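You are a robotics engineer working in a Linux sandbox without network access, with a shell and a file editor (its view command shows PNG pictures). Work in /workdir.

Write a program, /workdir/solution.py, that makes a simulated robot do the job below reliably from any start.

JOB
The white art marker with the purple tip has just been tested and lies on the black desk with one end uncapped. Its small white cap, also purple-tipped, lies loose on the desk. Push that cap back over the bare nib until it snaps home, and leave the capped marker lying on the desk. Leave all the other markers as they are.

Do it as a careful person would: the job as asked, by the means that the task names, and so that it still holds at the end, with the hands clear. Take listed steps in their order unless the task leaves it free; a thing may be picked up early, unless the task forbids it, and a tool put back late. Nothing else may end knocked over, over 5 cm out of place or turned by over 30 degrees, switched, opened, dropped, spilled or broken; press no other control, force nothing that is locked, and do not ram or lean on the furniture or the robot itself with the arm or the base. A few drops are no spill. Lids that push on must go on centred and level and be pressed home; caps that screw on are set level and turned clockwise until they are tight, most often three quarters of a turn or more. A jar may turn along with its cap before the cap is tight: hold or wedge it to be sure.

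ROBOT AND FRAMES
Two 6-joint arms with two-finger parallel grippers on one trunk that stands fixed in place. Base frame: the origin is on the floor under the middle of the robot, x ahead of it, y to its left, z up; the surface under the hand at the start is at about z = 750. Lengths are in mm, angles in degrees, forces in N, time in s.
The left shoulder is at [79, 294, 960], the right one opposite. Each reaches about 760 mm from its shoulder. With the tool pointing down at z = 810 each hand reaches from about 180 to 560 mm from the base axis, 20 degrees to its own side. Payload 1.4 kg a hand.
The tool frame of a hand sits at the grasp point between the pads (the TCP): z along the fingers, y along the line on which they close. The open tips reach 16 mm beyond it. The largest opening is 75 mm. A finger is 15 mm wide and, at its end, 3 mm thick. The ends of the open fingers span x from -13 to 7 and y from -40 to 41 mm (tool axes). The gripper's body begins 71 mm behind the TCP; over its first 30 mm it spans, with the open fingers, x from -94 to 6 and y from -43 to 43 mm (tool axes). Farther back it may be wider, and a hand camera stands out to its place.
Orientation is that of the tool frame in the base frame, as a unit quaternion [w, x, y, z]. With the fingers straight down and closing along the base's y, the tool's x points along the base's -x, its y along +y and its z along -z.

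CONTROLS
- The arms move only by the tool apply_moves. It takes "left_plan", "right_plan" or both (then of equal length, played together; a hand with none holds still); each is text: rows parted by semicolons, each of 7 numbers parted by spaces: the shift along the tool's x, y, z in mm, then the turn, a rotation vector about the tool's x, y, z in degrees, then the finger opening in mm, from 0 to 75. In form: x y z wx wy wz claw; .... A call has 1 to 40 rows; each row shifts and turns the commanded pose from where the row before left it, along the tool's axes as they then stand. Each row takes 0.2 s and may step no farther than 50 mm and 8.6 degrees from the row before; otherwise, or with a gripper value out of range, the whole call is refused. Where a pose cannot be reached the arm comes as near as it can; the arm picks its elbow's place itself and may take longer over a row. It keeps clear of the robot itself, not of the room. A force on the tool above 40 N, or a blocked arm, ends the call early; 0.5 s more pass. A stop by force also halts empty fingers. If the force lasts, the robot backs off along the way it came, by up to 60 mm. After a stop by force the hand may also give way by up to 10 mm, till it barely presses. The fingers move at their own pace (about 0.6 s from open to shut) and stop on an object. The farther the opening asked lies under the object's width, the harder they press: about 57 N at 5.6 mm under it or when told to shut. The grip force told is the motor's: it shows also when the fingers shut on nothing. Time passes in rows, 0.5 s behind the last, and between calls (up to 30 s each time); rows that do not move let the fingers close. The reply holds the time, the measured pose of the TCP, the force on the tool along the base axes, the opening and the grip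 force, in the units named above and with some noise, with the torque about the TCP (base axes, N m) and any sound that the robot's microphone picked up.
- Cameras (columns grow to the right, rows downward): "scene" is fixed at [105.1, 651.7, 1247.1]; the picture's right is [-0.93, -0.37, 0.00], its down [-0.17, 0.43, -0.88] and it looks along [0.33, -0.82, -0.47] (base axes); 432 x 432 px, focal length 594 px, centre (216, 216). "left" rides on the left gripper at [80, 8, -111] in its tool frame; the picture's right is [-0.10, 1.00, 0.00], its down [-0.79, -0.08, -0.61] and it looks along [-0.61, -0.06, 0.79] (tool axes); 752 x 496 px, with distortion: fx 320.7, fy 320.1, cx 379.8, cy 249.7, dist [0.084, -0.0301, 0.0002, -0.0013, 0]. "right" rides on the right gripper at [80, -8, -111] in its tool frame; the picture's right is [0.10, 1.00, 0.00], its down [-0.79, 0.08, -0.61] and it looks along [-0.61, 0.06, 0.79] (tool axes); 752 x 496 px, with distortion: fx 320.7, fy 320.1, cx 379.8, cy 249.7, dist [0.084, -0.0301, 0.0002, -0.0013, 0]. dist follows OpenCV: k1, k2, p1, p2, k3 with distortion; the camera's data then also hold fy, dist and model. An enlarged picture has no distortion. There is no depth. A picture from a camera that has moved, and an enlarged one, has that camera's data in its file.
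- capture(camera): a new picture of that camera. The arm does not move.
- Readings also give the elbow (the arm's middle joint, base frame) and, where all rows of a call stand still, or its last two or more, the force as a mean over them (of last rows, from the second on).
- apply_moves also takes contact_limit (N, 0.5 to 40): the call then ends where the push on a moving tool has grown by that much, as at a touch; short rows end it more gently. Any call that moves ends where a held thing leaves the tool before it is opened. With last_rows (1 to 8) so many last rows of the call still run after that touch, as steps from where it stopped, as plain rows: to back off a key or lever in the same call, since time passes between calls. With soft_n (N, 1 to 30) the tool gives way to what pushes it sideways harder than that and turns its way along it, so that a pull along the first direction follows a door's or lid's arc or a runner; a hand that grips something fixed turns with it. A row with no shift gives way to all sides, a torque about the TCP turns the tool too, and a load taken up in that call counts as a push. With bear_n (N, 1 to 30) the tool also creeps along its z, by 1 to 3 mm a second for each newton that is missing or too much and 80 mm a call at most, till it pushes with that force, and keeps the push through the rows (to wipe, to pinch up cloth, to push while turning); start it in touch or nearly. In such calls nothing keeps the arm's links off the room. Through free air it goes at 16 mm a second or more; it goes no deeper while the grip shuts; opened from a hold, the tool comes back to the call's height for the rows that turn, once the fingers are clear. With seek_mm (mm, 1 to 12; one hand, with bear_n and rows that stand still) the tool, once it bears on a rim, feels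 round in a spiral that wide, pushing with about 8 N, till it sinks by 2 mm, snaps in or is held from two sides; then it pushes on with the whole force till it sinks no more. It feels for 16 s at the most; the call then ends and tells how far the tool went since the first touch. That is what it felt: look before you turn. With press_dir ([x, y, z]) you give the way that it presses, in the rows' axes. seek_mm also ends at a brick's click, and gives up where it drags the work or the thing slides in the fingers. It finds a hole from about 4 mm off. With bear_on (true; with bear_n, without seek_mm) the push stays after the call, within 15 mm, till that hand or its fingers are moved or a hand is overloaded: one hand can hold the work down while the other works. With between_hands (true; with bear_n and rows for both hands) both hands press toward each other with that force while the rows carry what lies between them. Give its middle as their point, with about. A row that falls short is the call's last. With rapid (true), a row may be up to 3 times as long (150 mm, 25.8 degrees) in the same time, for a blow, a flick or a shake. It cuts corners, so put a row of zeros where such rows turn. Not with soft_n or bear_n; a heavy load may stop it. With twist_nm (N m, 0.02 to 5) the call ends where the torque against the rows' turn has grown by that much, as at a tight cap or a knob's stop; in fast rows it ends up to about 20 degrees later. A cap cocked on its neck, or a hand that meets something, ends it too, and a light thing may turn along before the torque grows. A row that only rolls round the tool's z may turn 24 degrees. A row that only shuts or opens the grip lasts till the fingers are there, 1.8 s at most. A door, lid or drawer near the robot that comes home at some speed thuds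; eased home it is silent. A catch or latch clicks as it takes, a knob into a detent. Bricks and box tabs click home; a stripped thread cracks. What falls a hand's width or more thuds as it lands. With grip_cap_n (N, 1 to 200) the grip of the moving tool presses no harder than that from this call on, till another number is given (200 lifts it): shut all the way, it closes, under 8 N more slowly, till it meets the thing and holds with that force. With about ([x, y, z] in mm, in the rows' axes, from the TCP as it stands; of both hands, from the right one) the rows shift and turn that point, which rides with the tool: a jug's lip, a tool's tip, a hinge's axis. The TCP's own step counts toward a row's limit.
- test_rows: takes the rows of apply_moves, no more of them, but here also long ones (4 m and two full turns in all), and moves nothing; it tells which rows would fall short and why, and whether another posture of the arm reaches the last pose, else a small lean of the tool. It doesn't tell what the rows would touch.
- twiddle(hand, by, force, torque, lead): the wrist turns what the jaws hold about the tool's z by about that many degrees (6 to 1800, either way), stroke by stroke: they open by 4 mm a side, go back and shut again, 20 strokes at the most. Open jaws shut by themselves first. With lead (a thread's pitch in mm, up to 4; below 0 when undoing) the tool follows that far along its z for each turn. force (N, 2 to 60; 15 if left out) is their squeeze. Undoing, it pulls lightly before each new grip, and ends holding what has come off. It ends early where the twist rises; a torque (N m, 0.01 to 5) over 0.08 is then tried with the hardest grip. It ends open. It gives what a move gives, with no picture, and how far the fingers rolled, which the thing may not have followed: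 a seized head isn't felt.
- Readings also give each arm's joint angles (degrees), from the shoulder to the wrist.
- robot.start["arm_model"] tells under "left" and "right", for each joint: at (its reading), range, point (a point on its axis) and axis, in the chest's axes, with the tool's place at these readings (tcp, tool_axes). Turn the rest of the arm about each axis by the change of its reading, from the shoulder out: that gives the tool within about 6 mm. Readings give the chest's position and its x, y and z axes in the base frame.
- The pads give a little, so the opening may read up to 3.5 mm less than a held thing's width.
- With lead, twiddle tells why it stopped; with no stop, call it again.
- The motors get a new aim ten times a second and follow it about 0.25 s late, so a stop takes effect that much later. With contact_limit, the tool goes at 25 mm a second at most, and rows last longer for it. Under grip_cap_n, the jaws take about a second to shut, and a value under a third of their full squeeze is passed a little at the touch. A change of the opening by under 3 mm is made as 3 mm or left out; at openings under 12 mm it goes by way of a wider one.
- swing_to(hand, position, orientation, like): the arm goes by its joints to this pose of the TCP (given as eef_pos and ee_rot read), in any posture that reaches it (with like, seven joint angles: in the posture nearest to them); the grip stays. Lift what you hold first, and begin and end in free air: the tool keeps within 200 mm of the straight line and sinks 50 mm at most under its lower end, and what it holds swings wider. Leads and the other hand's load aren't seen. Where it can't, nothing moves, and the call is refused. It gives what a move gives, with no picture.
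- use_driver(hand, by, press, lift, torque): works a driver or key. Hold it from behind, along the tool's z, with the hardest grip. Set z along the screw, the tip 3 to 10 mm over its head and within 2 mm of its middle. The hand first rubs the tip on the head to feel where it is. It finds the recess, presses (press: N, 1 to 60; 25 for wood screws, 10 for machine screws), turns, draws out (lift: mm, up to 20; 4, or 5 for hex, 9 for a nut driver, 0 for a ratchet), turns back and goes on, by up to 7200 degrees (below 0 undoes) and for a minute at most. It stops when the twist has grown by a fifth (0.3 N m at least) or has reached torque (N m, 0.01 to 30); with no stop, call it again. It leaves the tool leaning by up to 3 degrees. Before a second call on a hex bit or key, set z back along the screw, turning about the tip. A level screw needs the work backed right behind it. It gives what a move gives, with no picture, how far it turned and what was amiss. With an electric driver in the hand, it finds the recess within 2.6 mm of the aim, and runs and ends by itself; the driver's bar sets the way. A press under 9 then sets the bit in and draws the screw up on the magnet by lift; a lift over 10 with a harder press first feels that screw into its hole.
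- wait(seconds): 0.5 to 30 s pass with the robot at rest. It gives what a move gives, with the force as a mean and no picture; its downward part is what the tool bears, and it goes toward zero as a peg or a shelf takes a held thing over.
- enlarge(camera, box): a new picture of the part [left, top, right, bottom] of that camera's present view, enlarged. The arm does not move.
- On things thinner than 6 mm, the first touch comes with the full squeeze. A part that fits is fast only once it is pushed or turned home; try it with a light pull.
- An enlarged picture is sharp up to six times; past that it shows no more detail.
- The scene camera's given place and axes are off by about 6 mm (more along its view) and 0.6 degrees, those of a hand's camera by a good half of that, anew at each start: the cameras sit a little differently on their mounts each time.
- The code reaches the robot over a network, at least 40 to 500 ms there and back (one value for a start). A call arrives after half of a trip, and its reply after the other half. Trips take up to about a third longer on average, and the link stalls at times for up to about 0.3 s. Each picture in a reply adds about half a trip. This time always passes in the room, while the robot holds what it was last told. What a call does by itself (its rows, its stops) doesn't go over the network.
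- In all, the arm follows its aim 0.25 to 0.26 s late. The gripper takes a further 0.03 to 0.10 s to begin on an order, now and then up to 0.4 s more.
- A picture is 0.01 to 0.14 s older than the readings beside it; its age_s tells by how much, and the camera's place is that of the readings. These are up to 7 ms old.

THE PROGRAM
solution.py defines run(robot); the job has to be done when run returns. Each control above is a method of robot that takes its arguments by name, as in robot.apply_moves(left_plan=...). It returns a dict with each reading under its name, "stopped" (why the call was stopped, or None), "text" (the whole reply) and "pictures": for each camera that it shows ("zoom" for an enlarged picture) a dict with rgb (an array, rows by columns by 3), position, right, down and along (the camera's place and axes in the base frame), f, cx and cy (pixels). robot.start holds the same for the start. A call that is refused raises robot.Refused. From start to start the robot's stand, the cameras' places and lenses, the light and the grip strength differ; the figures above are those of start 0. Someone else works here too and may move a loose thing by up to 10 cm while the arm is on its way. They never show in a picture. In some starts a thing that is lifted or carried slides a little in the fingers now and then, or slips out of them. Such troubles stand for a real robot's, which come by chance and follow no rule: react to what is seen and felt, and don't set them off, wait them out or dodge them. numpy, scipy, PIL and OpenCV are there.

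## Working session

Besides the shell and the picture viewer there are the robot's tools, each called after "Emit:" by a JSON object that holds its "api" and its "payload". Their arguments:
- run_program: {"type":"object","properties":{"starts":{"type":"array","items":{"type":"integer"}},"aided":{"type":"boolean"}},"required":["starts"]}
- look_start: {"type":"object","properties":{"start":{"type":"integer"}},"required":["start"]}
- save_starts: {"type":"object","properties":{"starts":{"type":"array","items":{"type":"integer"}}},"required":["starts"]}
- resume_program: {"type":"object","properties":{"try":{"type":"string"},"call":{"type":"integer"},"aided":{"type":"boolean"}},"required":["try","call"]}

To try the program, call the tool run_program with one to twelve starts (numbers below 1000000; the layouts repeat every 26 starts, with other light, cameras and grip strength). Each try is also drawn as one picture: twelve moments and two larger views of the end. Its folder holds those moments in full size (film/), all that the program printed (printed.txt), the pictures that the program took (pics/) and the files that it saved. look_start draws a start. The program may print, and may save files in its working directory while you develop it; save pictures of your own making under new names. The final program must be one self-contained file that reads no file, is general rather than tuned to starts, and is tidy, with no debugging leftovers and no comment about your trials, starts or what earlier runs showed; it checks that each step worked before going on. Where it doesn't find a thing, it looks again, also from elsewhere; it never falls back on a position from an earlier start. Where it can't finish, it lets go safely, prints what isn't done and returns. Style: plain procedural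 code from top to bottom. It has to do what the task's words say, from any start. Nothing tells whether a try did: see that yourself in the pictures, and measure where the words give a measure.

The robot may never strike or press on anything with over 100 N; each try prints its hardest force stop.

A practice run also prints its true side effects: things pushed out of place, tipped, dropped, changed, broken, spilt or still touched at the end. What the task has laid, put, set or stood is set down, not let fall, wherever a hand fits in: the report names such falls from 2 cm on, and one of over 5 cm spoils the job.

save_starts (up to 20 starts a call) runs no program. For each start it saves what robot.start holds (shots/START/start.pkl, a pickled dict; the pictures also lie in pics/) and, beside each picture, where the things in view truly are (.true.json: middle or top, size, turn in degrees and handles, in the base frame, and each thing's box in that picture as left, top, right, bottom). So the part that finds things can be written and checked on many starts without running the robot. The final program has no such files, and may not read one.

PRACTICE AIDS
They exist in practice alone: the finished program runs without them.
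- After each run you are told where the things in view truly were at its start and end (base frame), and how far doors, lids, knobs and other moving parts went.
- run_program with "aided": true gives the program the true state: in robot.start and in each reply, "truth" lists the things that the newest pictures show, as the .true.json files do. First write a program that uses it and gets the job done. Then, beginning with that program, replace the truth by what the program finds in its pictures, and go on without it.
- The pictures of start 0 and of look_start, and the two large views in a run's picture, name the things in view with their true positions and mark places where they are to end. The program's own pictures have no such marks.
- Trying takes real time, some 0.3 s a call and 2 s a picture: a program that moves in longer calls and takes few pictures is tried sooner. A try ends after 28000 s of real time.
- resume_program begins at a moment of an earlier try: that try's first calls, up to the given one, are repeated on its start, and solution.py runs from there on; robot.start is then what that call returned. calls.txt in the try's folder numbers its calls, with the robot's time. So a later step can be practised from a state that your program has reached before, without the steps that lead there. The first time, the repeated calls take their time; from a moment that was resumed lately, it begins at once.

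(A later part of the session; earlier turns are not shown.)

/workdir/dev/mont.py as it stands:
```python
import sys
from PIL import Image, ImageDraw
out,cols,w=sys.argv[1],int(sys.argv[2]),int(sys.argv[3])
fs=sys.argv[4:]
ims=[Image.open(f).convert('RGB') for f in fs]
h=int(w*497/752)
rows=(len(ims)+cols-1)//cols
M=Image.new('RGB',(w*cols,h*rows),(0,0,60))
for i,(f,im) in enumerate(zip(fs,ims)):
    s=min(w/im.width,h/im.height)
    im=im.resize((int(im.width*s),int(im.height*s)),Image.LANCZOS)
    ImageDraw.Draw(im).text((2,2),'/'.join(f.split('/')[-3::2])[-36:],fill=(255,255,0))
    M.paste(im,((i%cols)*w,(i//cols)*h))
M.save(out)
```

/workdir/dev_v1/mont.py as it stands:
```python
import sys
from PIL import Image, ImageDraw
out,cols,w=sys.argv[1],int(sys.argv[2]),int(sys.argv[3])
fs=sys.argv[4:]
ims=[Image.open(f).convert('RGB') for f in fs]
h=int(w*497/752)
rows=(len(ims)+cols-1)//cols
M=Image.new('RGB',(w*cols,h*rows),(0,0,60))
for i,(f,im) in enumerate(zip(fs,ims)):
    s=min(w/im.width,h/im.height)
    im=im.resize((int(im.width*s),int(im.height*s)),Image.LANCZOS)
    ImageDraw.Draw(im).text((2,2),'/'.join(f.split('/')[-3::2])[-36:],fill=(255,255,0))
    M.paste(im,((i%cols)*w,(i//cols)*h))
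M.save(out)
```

View /workdir/start0/pics/000_scene.png

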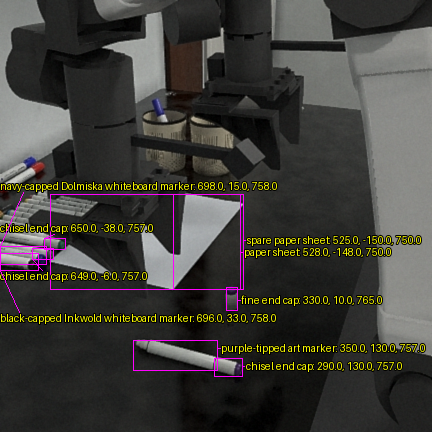

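```bash
cd /workdir && grep -v "^      J\|truth" runs/008_start3/log.txt | cut -c1-260 | sed -n 1,200p
```

```text
t=7.0 left rows 32 at [471.3 232.2 929.2] cmd-off [-1.97  1.64 -3.94] op 74.9/0 F [0.3, -1.4, 2.4]
calib left [-4.59 -0.81  2.25] [0.20812510546625054, 0.2081251054662369]
t=13.9 right rows 31 at [ 469.2 -231.3  928.7] cmd-off [ 0.13 -2.54 -3.44] op 74.9/0 F [0.2, 0.3, 3.1]
calib right [ 7.66 -1.42 -7.12] [0.1024858832202061, 0.10248588322020417]
t=20.1 right rows 27 at [ 349.4 -309.7  899.9] cmd-off [ 0.12 -0.15 -0.72] op 74.9/0 F [-2.7, 1.7, -1.0]
t=26.4 left rows 29 at [333.7 129.6 926.9] cmd-off [-0.35 -2.22 -0.85] op 74.9/0 F [-3.9, 2.5, -1.1]
   pic 1 survey [('marker', '0.89/0.89', [416.5, 121.7, 753.2], [1.0, -0.07, -0.05]), ('cap', '1.00/1.00', [319.2, 13.2, 763.4], [0.01, -0.03, -1.0])]
   pic 2 close [('marker', '0.95/0.95', [416.5, 121.6, 753.6], [1.0, -0.07, -0.05])]
   grip left marker (-1, 90.0, 71.5, None)
t=29.1 left rows 8 at [341.6 127.3 819.7] cmd-off [-0.73  1.77 -4.22] op 38.2/0 F [0.7, -1.4, 2.1]
   pic 3 close [('marker', '0.92/0.92', [417.6, 123.2, 754.0], [1.0, -0.07, -0.04])]
   grasp miss 27 [-4.35  0.71 53.65  0.22 -0.24 -0.22  0.  ]
t=30.8 left rows 4 at [342.7 129.  791.2] cmd-off [-2.95  2.11 -4.33] op 38.2/0 F [-2.6, 0.7, 2.5]
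   pic 4 close [('marker', '0.89/0.89', [418.0, 123.5, 754.2], [1.0, -0.06, -0.03])]
   grasp miss 0 [-3.94 -0.76 25.22  0.43 -0.82 -0.32  0.  ]
t=32.4 left rows 4 at [345.8 128.  766. ] cmd-off [-2.88  2.07 -4.33] op 38.2/0 F [1.3, -0.9, 3.5]
   pic 5 close [('marker', '0.89/0.89', [418.2, 123.4, 754.7], [1.0, -0.06, -0.02])]
   grasp miss 0 [-0.61  0.05  0.18 -0.12 -0.23 -0.01  0.  ]
t=33.9 left rows 3 at [346.  129.3 766.1] cmd-off [-3.08  0.77 -4.43] op 13.3/54 F [1.9, -1.0, 2.1]
t=35.5 left rows 5 at [345.9 129.6 794.4] cmd-off [ 3.49 -2.91  7.59] op 13.3/54 F [-0.6, 0.1, -2.5]
   pic 6 inhand [('marker', '0.79/0.79', [418.2, 124.9, 783.1], [1.0, -0.06, -0.02])]
   held left [-72.6   -0.12  10.77] [-1.    0.    0.01] lean -89.3 support 0.79
t=43.0 left rows 34 at [359.  202.7 789.6] cmd-off [-1.74  0.24 -1.64] op 13.3/54 F [-2.1, -0.2, 1.4]
   pic 7 inhand [('marker', '0.78/0.78', [335.3, 133.5, 780.5], [-0.31, -0.95, 0.01])]
   held left [-72.66  -0.2   11.05] [-1.   -0.    0.01] lean -89.4 support 0.78
t=44.4 left rows 3 at [362.1 201.1 779.3] cmd-off [-3.31  0.85 -3.82] op 13.3/54 F [-0.2, 0.6, 2.0]
   down -12 lag 2.4 step 10.3
t=45.4 left rows 2 at [360.8 201.1 774.7] cmd-off [-2.03  0.86 -3.21] op 13.3/54 F [0.5, 0.5, 1.3]
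   down -8 lag 1.8 step 4.6
t=46.4 left rows 2 at [361.  201.5 769.8] cmd-off [-2.25  0.47 -2.3 ] op 13.3/54 F [-0.7, 0.4, 2.0]
   down -4 lag 0.9 step 4.9
t=47.2 left rows 1 at [361.3 201.8 767.6] cmd-off [-2.57  0.18 -4.09] op 13.3/54 F [0.0, 0.2, 2.5]
   down 0 lag 2.7 step 2.2
t=48.1 left rows 2 at [361.6 202.2 766.7] cmd-off [-2.89 -0.21 -7.18] op 13.3/54 F [-2.0, 1.0, 4.2]
   down 4 lag 5.8 step 0.9
t=48.9 left rows 1 at [361.4 202.4 767.1] cmd-off [-1.7   0.4  -1.86] op 13.3/54 F [-0.9, 0.4, 1.2]
t=50.3 left rows 3 at [361.7 202.3 766.8] cmd-off [-2.    0.5  -1.56] op 38.5/0 F [1.8, -1.2, 0.2]
t=52.3 left rows 6 at [361.7 202.  819.1] cmd-off [ 3.7  -1.21  4.65] op 38.5/0 F [-1.1, 1.0, -2.4]
   grip left marker (1, 90.0, 47.0, None)
t=61.0 left rows 40 at [356.2 182.6 849.3] cmd-off [-1.18 -0.27  2.25] op 38.5/0 F [3.1, -1.6, -0.3]
t=63.9 left rows 12 at [353.7 178.2 821. ] cmd-off [-2.01 -0.55 -2.04] op 38.5/0 F [1.6, -0.2, 0.1]
   pic 8 close [('marker', '0.93/0.93', [336.2, 136.1, 759.7], [-0.31, -0.95, 0.03])]
   grasp miss 27 [-0.69  3.67 53.21 -0.2   0.28 -0.26  0.  ]
t=65.6 left rows 4 at [350.  181.3 794.3] cmd-off [-1.27 -0.11 -1.34] op 38.5/0 F [-5.6, 0.6, 1.5]
   pic 9 close [('marker', '0.94/0.94', [335.8, 136.8, 759.2], [-0.31, -0.95, 0.03])]
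   grasp miss 0 [ 0.21 -0.54 26.92  0.32 -0.05 -0.11  0.  ]
t=67.2 left rows 4 at [353.2 179.4 770.8] cmd-off [-4.44  0.33 -4.71] op 38.5/0 F [1.4, 0.7, 1.7]
   pic 10 close [('marker', '0.95/0.95', [335.7, 136.3, 757.5], [-0.31, -0.95, 0.02])]
   grasp miss 0 [-0.13  3.16  4.62 -0.32  0.05  0.24  0.  ]
t=68.1 left rows 1 at [352.  180.1 768.9] cmd-off [-3.14  0.33 -4.02] op 38.5/0 F [-1.4, 0.4, 3.1]
   pic 11 close [('marker', '0.94/0.94', [335.9, 136.2, 757.6], [-0.31, -0.95, 0.02])]
   grasp miss 0 [ 0.2   1.6   2.61 -0.32  0.05  0.23  0.  ]
t=69.1 left rows 1 at [351.8 179.8 768.8] cmd-off [-2.78  0.53 -3.81] op 38.5/0 F [-0.1, 0.6, 1.8]
   pic 12 close [('marker', '0.96/0.96', [335.9, 136.3, 757.5], [-0.31, -0.95, 0.02])]
t=70.6 left rows 3 at [351.9 180.  768. ] cmd-off [-2.88  0.33 -3.01] op 13.3/54 F [0.4, -0.1, 2.3]
t=72.2 left rows 5 at [350.3 180.1 797. ] cmd-off [ 3.85 -1.1   5.65] op 13.3/54 F [-2.1, 0.4, -2.2]
   pic 13 inhand [('marker', '0.82/0.82', [336.9, 136.7, 785.8], [-0.3, -0.95, 0.01])]
   held left [45.73 -0.44 11.44] [ 1.   -0.01 -0.01] lean 90.7 support 0.82
t=74.7 left rows 9 at [351.4 310.4 805.5] cmd-off [ 0.18 -0.29 -1.13] op 13.3/54 F [-4.7, -2.5, 0.6]
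t=78.5 right rows 16 at [360.4 -29.5 926.6] cmd-off [-1.15  0.47 -3.13] op 74.9/0 F [-5.7, -4.3, -2.2]
   pic 14 survey [('cap', '0.88/0.88', [331.0, 12.1, 772.4], [0.05, 0.01, -1.0])]
   pic 15 close [('cap', '0.86/0.86', [333.0, 13.8, 761.7], [0.04, 0.01, -1.0])]
   grip right cap (1, 25.0, 11.0, 255)
t=84.3 right rows 24 at [329.2   9.2 844. ] cmd-off [-0.83  0.49 -3.68] op 38.2/0 F [0.7, -0.3, 1.0]
   pic 16 close [('cap', '0.93/0.93', [330.9, 16.3, 756.7], [0.03, 0.05, -1.0])]
   grasp miss 27 [23.13  0.12 56.28  0.14 -0.56 -0.16  0.  ]
t=86.1 right rows 5 at [329.4  13.1 812.4] cmd-off [-3.03 -0.21 -5.87] op 38.2/0 F [-1.4, -0.9, 1.4]
   pic 17 close [('cap', '0.95/0.95', [330.0, 16.8, 754.6], [0.03, 0.06, -1.0])]
   grasp miss 8 [14.88  0.45 27.55 -0.    0.62  0.01  0.  ]
t=87.4 right rows 3 at [326.6  10.2 788.8] cmd-off [ 0.08  0.04 -5.54] op 38.2/0 F [-0.5, -1.5, 1.1]
   pic 18 close [('cap', '0.93/0.93', [329.8, 16.7, 753.4], [0.03, 0.05, -1.0])]
   grasp miss 0 [ 1.89 -1.31  8.9   0.09 -0.39  0.27  0.  ]
t=88.5 right rows 2 at [330.7  12.3 780. ] cmd-off [-2.03 -0.94 -5.52] op 38.2/0 F [-0.7, -1.6, 0.9]
   pic 19 close [('cap', '0.90/0.90', [331.0, 16.1, 752.7], [0.03, 0.05, -1.0])]
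   grasp miss 0 [ 1.6   0.84  0.04 -0.04  0.3   0.02  0.  ]
t=89.5 right rows 1 at [328.4  11.2 779.3] cmd-off [-3.39 -4.41 -6.48] op 38.2/0 F [1.2, 1.6, 2.1]
   pic 20 close [('cap', '0.92/0.92', [329.9, 16.2, 752.6], [0.03, 0.05, -1.0])]
   grasp miss 0 [ 0.01  0.    0.22  0.12 -0.14 -0.09  0.  ]
t=91.0 right rows 3 at [328.6  10.2 778.8] cmd-off [-3.59 -3.41 -5.98] op 13.7/54 F [-2.0, -0.9, 1.8]
t=92.6 right rows 5 at [329.3   8.5 805.9] cmd-off [1.75 3.58 7.71] op 13.7/54 F [-1.4, 0.5, -2.0]
   pic 21 inhand [('cap', '0.63/0.63', [332.4, 16.4, 779.8], [0.07, 0.13, -0.99])]
   held right [ 3.93 -0.03 27.32] [ 0.28 -0.04  0.96] lean 16.4 support 0.63
t=95.8 left rows 12 at [365.8 253.  825.3] cmd-off [ 0.19 -3.4  -1.53] op 13.3/54 F [-5.6, -0.2, 0.9]
   pic 22 inhand [('marker', '0.80/0.80', [371.4, 206.7, 827.2], [0.2, -0.94, 0.29])]
   held left [45.58 -0.17 11.89] [ 1.   -0.   -0.01] lean 90.6 support 0.80
t=96.8 left rows 1 at [366.  251.4 823.4] cmd-off [-2.98 -3.29 -3.09] op 13.3/54 F [-1.6, 0.0, 1.5]
t=104.8 right rows 37 at [375.   94.7 871.2] cmd-off [-0.06 -0.05 -0.98] op 13.3/54 F [-2.1, -2.6, 2.6]
   pic 23 inhand [('cap', '0.54/0.54', [374.4, 121.9, 862.1], [-0.18, 0.94, -0.28])]
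   held right [ 3.36  0.43 28.07] [ 0.28 -0.02  0.96] lean 16.0 support 0.54
t=106.1 right rows 3 at [361.5 137.  860.8] cmd-off [ 1.17  0.34 -4.17] op 13.3/54 F [-4.7, -5.0, 2.8]
   pic 24 joint [('cap', '0.56/0.56', [360.7, 163.5, 851.5], [-0.22, 0.94, -0.26]), ('marker', '0.70/0.70', [378.5, 217.8, 829.2], [0.24, -0.94, 0.25])]
   held right [ 3.41  0.68 27.76] [ 0.3  -0.01  0.95] lean 17.5 support 0.56
JOINT gap 52.07 lat [-30.56  -5.48   9.41] tilt [-1.61 -0.15  0.91] skew [ 6.78 13.16  3.95]
t=109.0 right rows 9 at [384.7 175.  844.5] cmd-off [-1.52  0.57 -5.48] op 13.3/54 F [-3.8, -2.2, 2.9]
t=109.8 right rows 1 at [385.3 174.9 842.3] cmd-off [-1.48 -0.7  -5.39] op 13.3/54 F [-3.7, -4.3, 1.5]
t=110.5 right rows 1 at [383.8 174.2 842.4] cmd-off [-0.5  -0.36  6.35] op 13.3/54 F [3.9, 3.9, -4.3]
   pic 25 joint [('cap', '0.64/0.64', [382.3, 203.8, 832.4], [-0.34, 0.93, -0.16]), ('marker', '0.66/0.79', [375.9, 215.2, 831.6], [0.19, -0.95, 0.27])]
   held right [ 3.2   0.81 30.59] [0.41 0.03 0.91] lean 24.4 support 0.64
JOINT gap 12.18 lat [ 4.14  0.15 -2.37] tilt [ 8.67  1.08 -5.86] skew [ 4.3  10.14  6.31]
t=112.2 right rows 4 at [374.8 175.9 846.3] cmd-off [0.32 0.14 6.96] op 13.3/54 F [5.8, 3.8, -4.1]
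t=113.0 right rows 1 at [373.2 174.5 845.3] cmd-off [-0.25 -0.49  6.59] op 13.3/54 F [5.2, 2.9, -2.7]
t=113.8 right rows 1 at [375.7 175.2 849.4] cmd-off [ 1.97  2.66 10.48] op 13.3/54 F [-2.9, -3.4, 0.3]
   pic 26 joint [('cap', '0.58/0.58', [379.5, 204.2, 836.8], [-0.18, 0.95, -0.26]), ('marker', '0.68/0.84', [375.8, 213.3, 833.7], [0.16, -0.95, 0.27])]
   held right [ 2.57  0.92 31.16] [0.4  0.03 0.91] lean 23.9 support 0.58
   pic 27 joint [('marker', '0.62/0.78', [371.3, 204.8, 826.4], [0.2, -0.93, 0.3]), ('cap', '0.42/0.96', [369.6, 191.8, 833.8], [-0.15, 0.94, -0.32])]
   held left [45.72 -0.05 11.23] [ 1.    0.   -0.02] lean 91.0 support 0.62
JOINT gap 14.56 lat [-4.39  0.19  3.23] tilt [-3.12 -0.19  0.96] skew [10.13 12.59  3.54]
t=115.3 right rows 3 at [380.9 185.9 843.4] cmd-off [-0.23 -1.67 -5.01] op 13.3/54 F [-6.1, -6.1, 5.2]
t=116.1 right rows 1 at [380.9 185.6 843.5] cmd-off [-0.55 -2.13  4.51] op 13.3/54 F [2.9, 3.0, -3.8]
t=116.9 right rows 1 at [379.7 183.9 841.1] cmd-off [-0.01 -1.22  6.6 ] op 13.3/54 F [0.2, 2.4, -2.6]
   pic 28 joint [('cap', '0.61/0.61', [382.8, 213.3, 828.2], [-0.23, 0.94, -0.24]), ('marker', '0.61/0.88', [379.6, 216.1, 830.2], [0.21, -0.94, 0.25])]
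   held right [ 2.24  0.93 31.95] [0.41 0.03 0.91] lean 24.2 support 0.61
   pic 29 joint [('marker', '0.55/0.81', [371.2, 204.7, 826.1], [0.2, -0.94, 0.29]), ('cap', '0.51/0.77', [372.1, 200.1, 826.1], [-0.2, 0.93, -0.31])]
   held left [45.62 -0.04 11.48] [ 1.   -0.   -0.01] lean 90.4 support 0.55
JOINT gap 4.67 lat [ 0.03 -0.39 -1.5 ] tilt [-0.15 -0.    0.06] skew [ 9.83 13.38  2.81]
t=118.0 right rows 1 at [379.9 183.5 841.3] cmd-off [ 1.83  1.43 11.08] op 13.3/54 F [-2.4, -1.9, -2.7]
t=118.8 right rows 1 at [379.9 184.3 842.9] cmd-off [-0.28 -0.46 -2.92] op 13.3/54 F [-2.7, -2.4, -0.1]
   pic 30 joint [('cap', '0.61/0.61', [382.8, 213.8, 830.0], [-0.24, 0.94, -0.25]), ('marker', '0.60/0.87', [379.7, 216.3, 829.7], [0.22, -0.94, 0.25])]
   held right [ 2.18  0.93 32.  ] [0.41 0.02 0.91] lean 24.2 support 0.61
   pic 31 joint [('marker', '0.55/0.81', [371.1, 204.7, 825.8], [0.2, -0.94, 0.29]), ('cap', '0.47/0.72', [372.1, 200.9, 828.1], [-0.2, 0.93, -0.3])]
   held left [45.56 -0.06 11.69] [ 1. -0. -0.] lean 90.2 support 0.55
JOINT gap 4.60 lat [0.05 0.2  0.7 ] tilt [0.25 0.17 0.38] skew [ 9.91 13.2   2.72]
t=120.1 right rows 2 at [378.8 189.5 840.5] cmd-off [-1.6   3.07 -3.82] op 13.3/54 F [-2.8, -4.1, 2.8]
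t=120.9 right rows 1 at [376.8 193.7 839.8] cmd-off [-0.57  1.5  -3.76] op 13.3/54 F [-3.0, -2.6, 2.7]
t=121.8 right rows 1 at [378.  191.9 841.6] cmd-off [ 1.09 -0.33  6.56] op 13.3/54 F [3.6, 4.8, -4.8]
   pic 32 joint [('cap', '0.66/0.66', [380.4, 221.7, 829.1], [-0.25, 0.94, -0.23]), ('marker', '0.58/0.85', [379.1, 216.0, 830.7], [0.21, -0.94, 0.25])]
   held right [ 2.32  0.91 32.08] [0.42 0.02 0.91] lean 24.7 support 0.66
   pic 33 joint [('marker', '0.53/0.79', [370.9, 204.8, 825.2], [0.2, -0.94, 0.28]), ('cap', '0.46/0.46', [370.7, 208.4, 826.2], [-0.21, 0.93, -0.29])]
   held left [45.21 -0.12 12.25] [ 1.   -0.    0.01] lean 89.7 support 0.53
JOINT gap -3.48 lat [0.16 0.26 0.86] tilt [ 0.55  0.09 -0.28] skew [ 9.82 13.19  4.22]
t=123.1 right rows 2 at [377.6 197.9 841.1] cmd-off [-2.41  2.23 -6.28] op 13.3/54 F [-3.5, -4.5, 2.7]
t=123.9 right rows 1 at [377.8 198.5 840.1] cmd-off [-5.49  1.26 -9.54] op 13.3/54 F [-2.0, -1.7, -0.2]
t=124.7 right rows 1 at [377.4 198.8 839.7] cmd-off [-8.64  2.05 -8.2 ] op 13.3/55 F [-0.9, -2.9, 2.4]
   pic 34 joint [('cap', '0.59/0.59', [381.1, 229.3, 827.1], [-0.23, 0.95, -0.23]), ('marker', '0.56/0.88', [375.8, 218.3, 828.7], [0.21, -0.95, 0.24])]
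   held right [ 1.73  1.01 32.76] [0.41 0.03 0.91] lean 24.5 support 0.59
   pic 35 joint [('marker', '0.51/0.78', [371.2, 206.0, 823.4], [0.19, -0.94, 0.27]), ('cap', '0.47/0.47', [371.1, 226.1, 821.7], [-0.19, 0.94, -0.27])]
   held left [45.21 -0.11 12.32] [ 1. -0.  0.] lean 89.7 support 0.51
JOINT gap -14.14 lat [3.87 1.55 2.62] tilt [-0.37 -0.2  -0.5 ] skew [8.95 9.21 2.89]
t=126.0 right rows 1 at [371.8 200.2 837.5] cmd-off [-5.54  0.32  3.09] op 13.3/54 F [3.3, 2.8, -2.5]
t=126.8 right rows 1 at [374.4 197.4 838. ] cmd-off [-1.1  -1.38  4.81] op 13.3/54 F [3.4, 3.6, -0.6]
t=127.6 right rows 1 at [374.8 196.9 838.2] cmd-off [-0.48  0.71  6.88] op 13.3/54 F [-2.1, -1.1, 0.4]
   pic 36 joint [('cap', '0.63/0.63', [378.2, 227.3, 825.3], [-0.24, 0.94, -0.23]), ('marker', '0.56/0.85', [375.9, 213.5, 831.5], [0.18, -0.95, 0.26])]
   held right [ 1.7   0.99 32.79] [0.41 0.02 0.91] lean 24.4 support 0.63
   pic 37 joint [('marker', '0.46/0.75', [370.4, 205.9, 824.4], [0.2, -0.94, 0.28]), ('cap', '0.42/0.42', [367.9, 213.7, 823.3], [-0.2, 0.94, -0.29])]
   held left [45.46 -0.03 11.7 ] [ 1. -0. -0.] lean 90.1 support 0.46
JOINT gap -8.61 lat [-1.19 -0.14  0.3 ] tilt [-0.04  0.11  0.18] skew [ 9.57 14.17  1.61]
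t=128.7 right rows 1 at [373.2 199.8 838.9] cmd-off [-2.16  0.99 -5.62] op 13.3/54 F [-2.2, -3.1, 2.9]
t=129.5 right rows 1 at [374.5 199.7 836.3] cmd-off [-0.81 -1.17 -7.11] op 13.3/54 F [-5.1, -4.8, 3.0]
t=130.3 right rows 1 at [375.8 198.8 836.8] cmd-off [ 1.23 -0.99  2.93] op 13.3/54 F [1.9, 2.1, -3.1]
   pic 38 joint [('cap', '0.59/0.59', [379.1, 229.2, 823.9], [-0.25, 0.94, -0.23]), ('marker', '0.56/0.86', [378.6, 216.7, 828.9], [0.21, -0.95, 0.24])]
   held right [ 2.03  0.96 32.67] [0.42 0.02 0.91] lean 25.0 support 0.59
   pic 39 joint [('marker', '0.54/0.83', [370.4, 205.8, 824.1], [0.19, -0.94, 0.28]), ('cap', '0.41/0.41', [369.3, 215.3, 822.0], [-0.2, 0.93, -0.29])]
   held left [45.35 -0.08 11.96] [ 1. -0.  0.] lean 90.0 support 0.54
JOINT gap -10.32 lat [ 0.47 -0.04 -0.56] tilt [0.37 0.15 0.16] skew [ 9.16 14.38  1.83]
t=131.6 right rows 2 at [371.9 206.7 835.5] cmd-off [ 1.19  1.42 -5.73] op 13.3/54 F [-3.1, -4.0, 2.6]
t=132.4 right rows 1 at [373.4 206.5 835.8] cmd-off [-0.07  0.21 -5.08] op 13.3/54 F [-1.3, -1.3, -0.3]
   pic 40 joint [('cap', '0.59/0.59', [376.6, 236.9, 822.9], [-0.23, 0.95, -0.22]), ('marker', '0.53/0.86', [376.2, 215.7, 829.7], [0.2, -0.95, 0.25])]
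   held right [ 1.73  0.98 32.73] [0.41 0.03 0.91] lean 24.5 support 0.59
   pic 41 joint [('marker', '0.46/0.75', [371.0, 205.5, 824.5], [0.2, -0.94, 0.28]), ('cap', '0.42/0.42', [368.2, 222.3, 820.5], [-0.21, 0.94, -0.28])]
   held left [45.55 -0.01 11.45] [ 1. -0. -0.] lean 90.2 support 0.46
JOINT gap -17.80 lat [0.53 0.28 0.61] tilt [ 0.5  -0.14 -1.03] skew [ 8.45 14.71  1.13]
t=134.3 left rows 5 at [366.6 248.7 823.1] cmd-off [  0.24 -14.38   5.49] op 13.3/54 F [-1.2, 3.6, -0.5]
t=134.3 right rows 5 at [370.9 208.7 835.9] cmd-off [-9.52  4.77 -4.86] op 13.3/55 F [-0.5, -4.2, 2.6]
t=135.9 left rows 5 at [366.3 247.4 823. ] cmd-off [  4.2  -26.46  14.55] op 13.3/54 F [-2.1, 9.7, -1.4]
t=135.9 right rows 5 at [369.7 209.1 835.6] cmd-off [-20.41  10.83  -4.24] op 13.3/53 F [0.0, -7.2, 4.0]
t=137.5 left rows 5 at [366.3 246.1 823.7] cmd-off [  7.69 -38.06  23.44] op 13.3/54 F [-5.1, 10.5, -3.2]
t=137.5 right rows 5 at [368.2 209.9 835.2] cmd-off [-31.14  16.18  -3.52] op 13.3/54 F [0.9, -11.6, 4.5]
   !! None ['heard: snap']
PRESS 12.0 True
t=139.1 left rows 5 at [365.3 249.1 821.9] cmd-off [-2.28 -0.99 -1.59] op 13.3/54 F [0.7, -0.1, 0.7]
t=139.1 right rows 5 at [372.5 206.7 834.8] cmd-off [ 0.83  0.01 -4.08] op 13.3/54 F [-0.6, -1.1, 1.5]
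t=140.5 right rows 3 at [372.7 206.8 834.8] cmd-off [ 0.63 -0.09 -4.08] op 38.5/0 F [-0.6, 0.0, 0.1]
t=143.1 right rows 10 at [386.4 141.5 863.8] cmd-off [-1.58 -1.41  5.12] op 38.5/0 F [1.4, 3.1, -1.1]
t=151.2 right rows 38 at [ 347.1 -310.4  900.6] cmd-off [-0.15 -2.59 -1.17] op 38.5/0 F [-4.3, 0.7, -1.4]
t=153.8 left rows 10 at [353.5 179.2 795.1] cmd-off [-4.9   0.93 -4.86] op 13.3/55 F [0.1, 1.0, 1.7]
   pic 42 inhand [('capped marker', '0.80/0.80', [335.8, 128.2, 782.8], [-0.32, -0.95, 0.01])]
   held left [53.98 -0.11 11.95] [ 1.   -0.   -0.01] lean 90.7 support 0.80
t=155.2 left rows 3 at [351.2 179.  779.3] cmd-off [-3.05  0.87 -4.52] op 13.3/54 F [-2.0, 0.2, 2.0]
   down -12 lag -0.4 step 15.8
t=156.0 left rows 1 at [350.9 179.  775.3] cmd-off [-2.82  0.89 -4.49] op 13.3/54 F [-0.2, 0.3, 1.6]
   down -8 lag -0.4 step 4.0
t=156.7 left rows 1 at [351.3 179.5 771.3] cmd-off [-3.28  0.41 -4.46] op 13.3/54 F [2.0, -1.6, 2.0]
   down -4 lag -0.4 step 4.0
t=157.6 left rows 1 at [351.  178.9 768.1] cmd-off [-3.05  1.03 -5.23] op 13.3/54 F [0.0, -0.2, 3.4]
   down 0 lag 0.4 step 3.2
t=158.4 left rows 1 at [351.  178.4 767.8] cmd-off [-3.11  1.54 -8.9 ] op 13.3/54 F [0.1, 0.4, 6.0]
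   down 4 lag 4.1 step 0.3
t=159.1 left rows 1 at [351.1 178.  768. ] cmd-off [-4.96  1.62 -5.01] op 13.3/54 F [3.0, 0.9, 3.0]
t=160.5 left rows 3 at [350.3 177.9 767.3] cmd-off [-4.16  1.72 -4.31] op 38.2/0 F [0.8, 0.2, 1.8]
t=162.3 left rows 6 at [349.3 177.7 817.4] cmd-off [ 2.33 -0.55  4.34] op 38.2/0 F [-0.2, 1.9, -3.6]
   grip left capped marker (-1, 90.0, 71.5, None)
t=170.9 left rows 40 at [355.1 192.8 849.3] cmd-off [-0.83 -1.26  2.14] op 38.2/0 F [5.1, -1.9, -1.4]
t=173.9 left rows 12 at [355.5 194.4 818.1] cmd-off [-3.14  0.95 -3.85] op 38.2/0 F [1.0, -0.5, 2.5]
   pic 43 close [('capped marker', '0.75/0.89', [338.0, 124.1, 755.3], [-0.32, -0.95, -0.04])]
   grasp miss 27 [ 0.16  6.01 50.35 -0.33  0.47  0.14  0.  ]
t=175.6 left rows 4 at [361.  192.8 796.5] cmd-off [-3.21  1.3  -5.27] op 38.2/0 F [-0.8, 0.6, 1.8]
   pic 44 close [('capped marker', '0.74/0.88', [338.0, 124.7, 755.3], [-0.32, -0.95, -0.04])]
   grasp miss 0 [ 0.09 -0.38 28.64  0.35  0.11 -0.44  0.  ]
t=177.4 left rows 4 at [359.8 192.8 766.1] cmd-off [-2.67  1.65 -3.39] op 38.2/0 F [-3.4, 2.2, 2.2]
   pic 45 close [('capped marker', '0.84/0.93', [337.2, 123.1, 754.6], [-0.32, -0.95, -0.02])]
```

```bash
cd /workdir && python3 dev/mont.py /tmp/m.png 3 600 runs/008_start3/ov_021* runs/008_start3/ov_024* runs/008_start3/ov_026* runs/008_start3/ov_027* runs/008_start3/ov_040* runs/008_start3/ov_041*
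```

```text
(no output)
```

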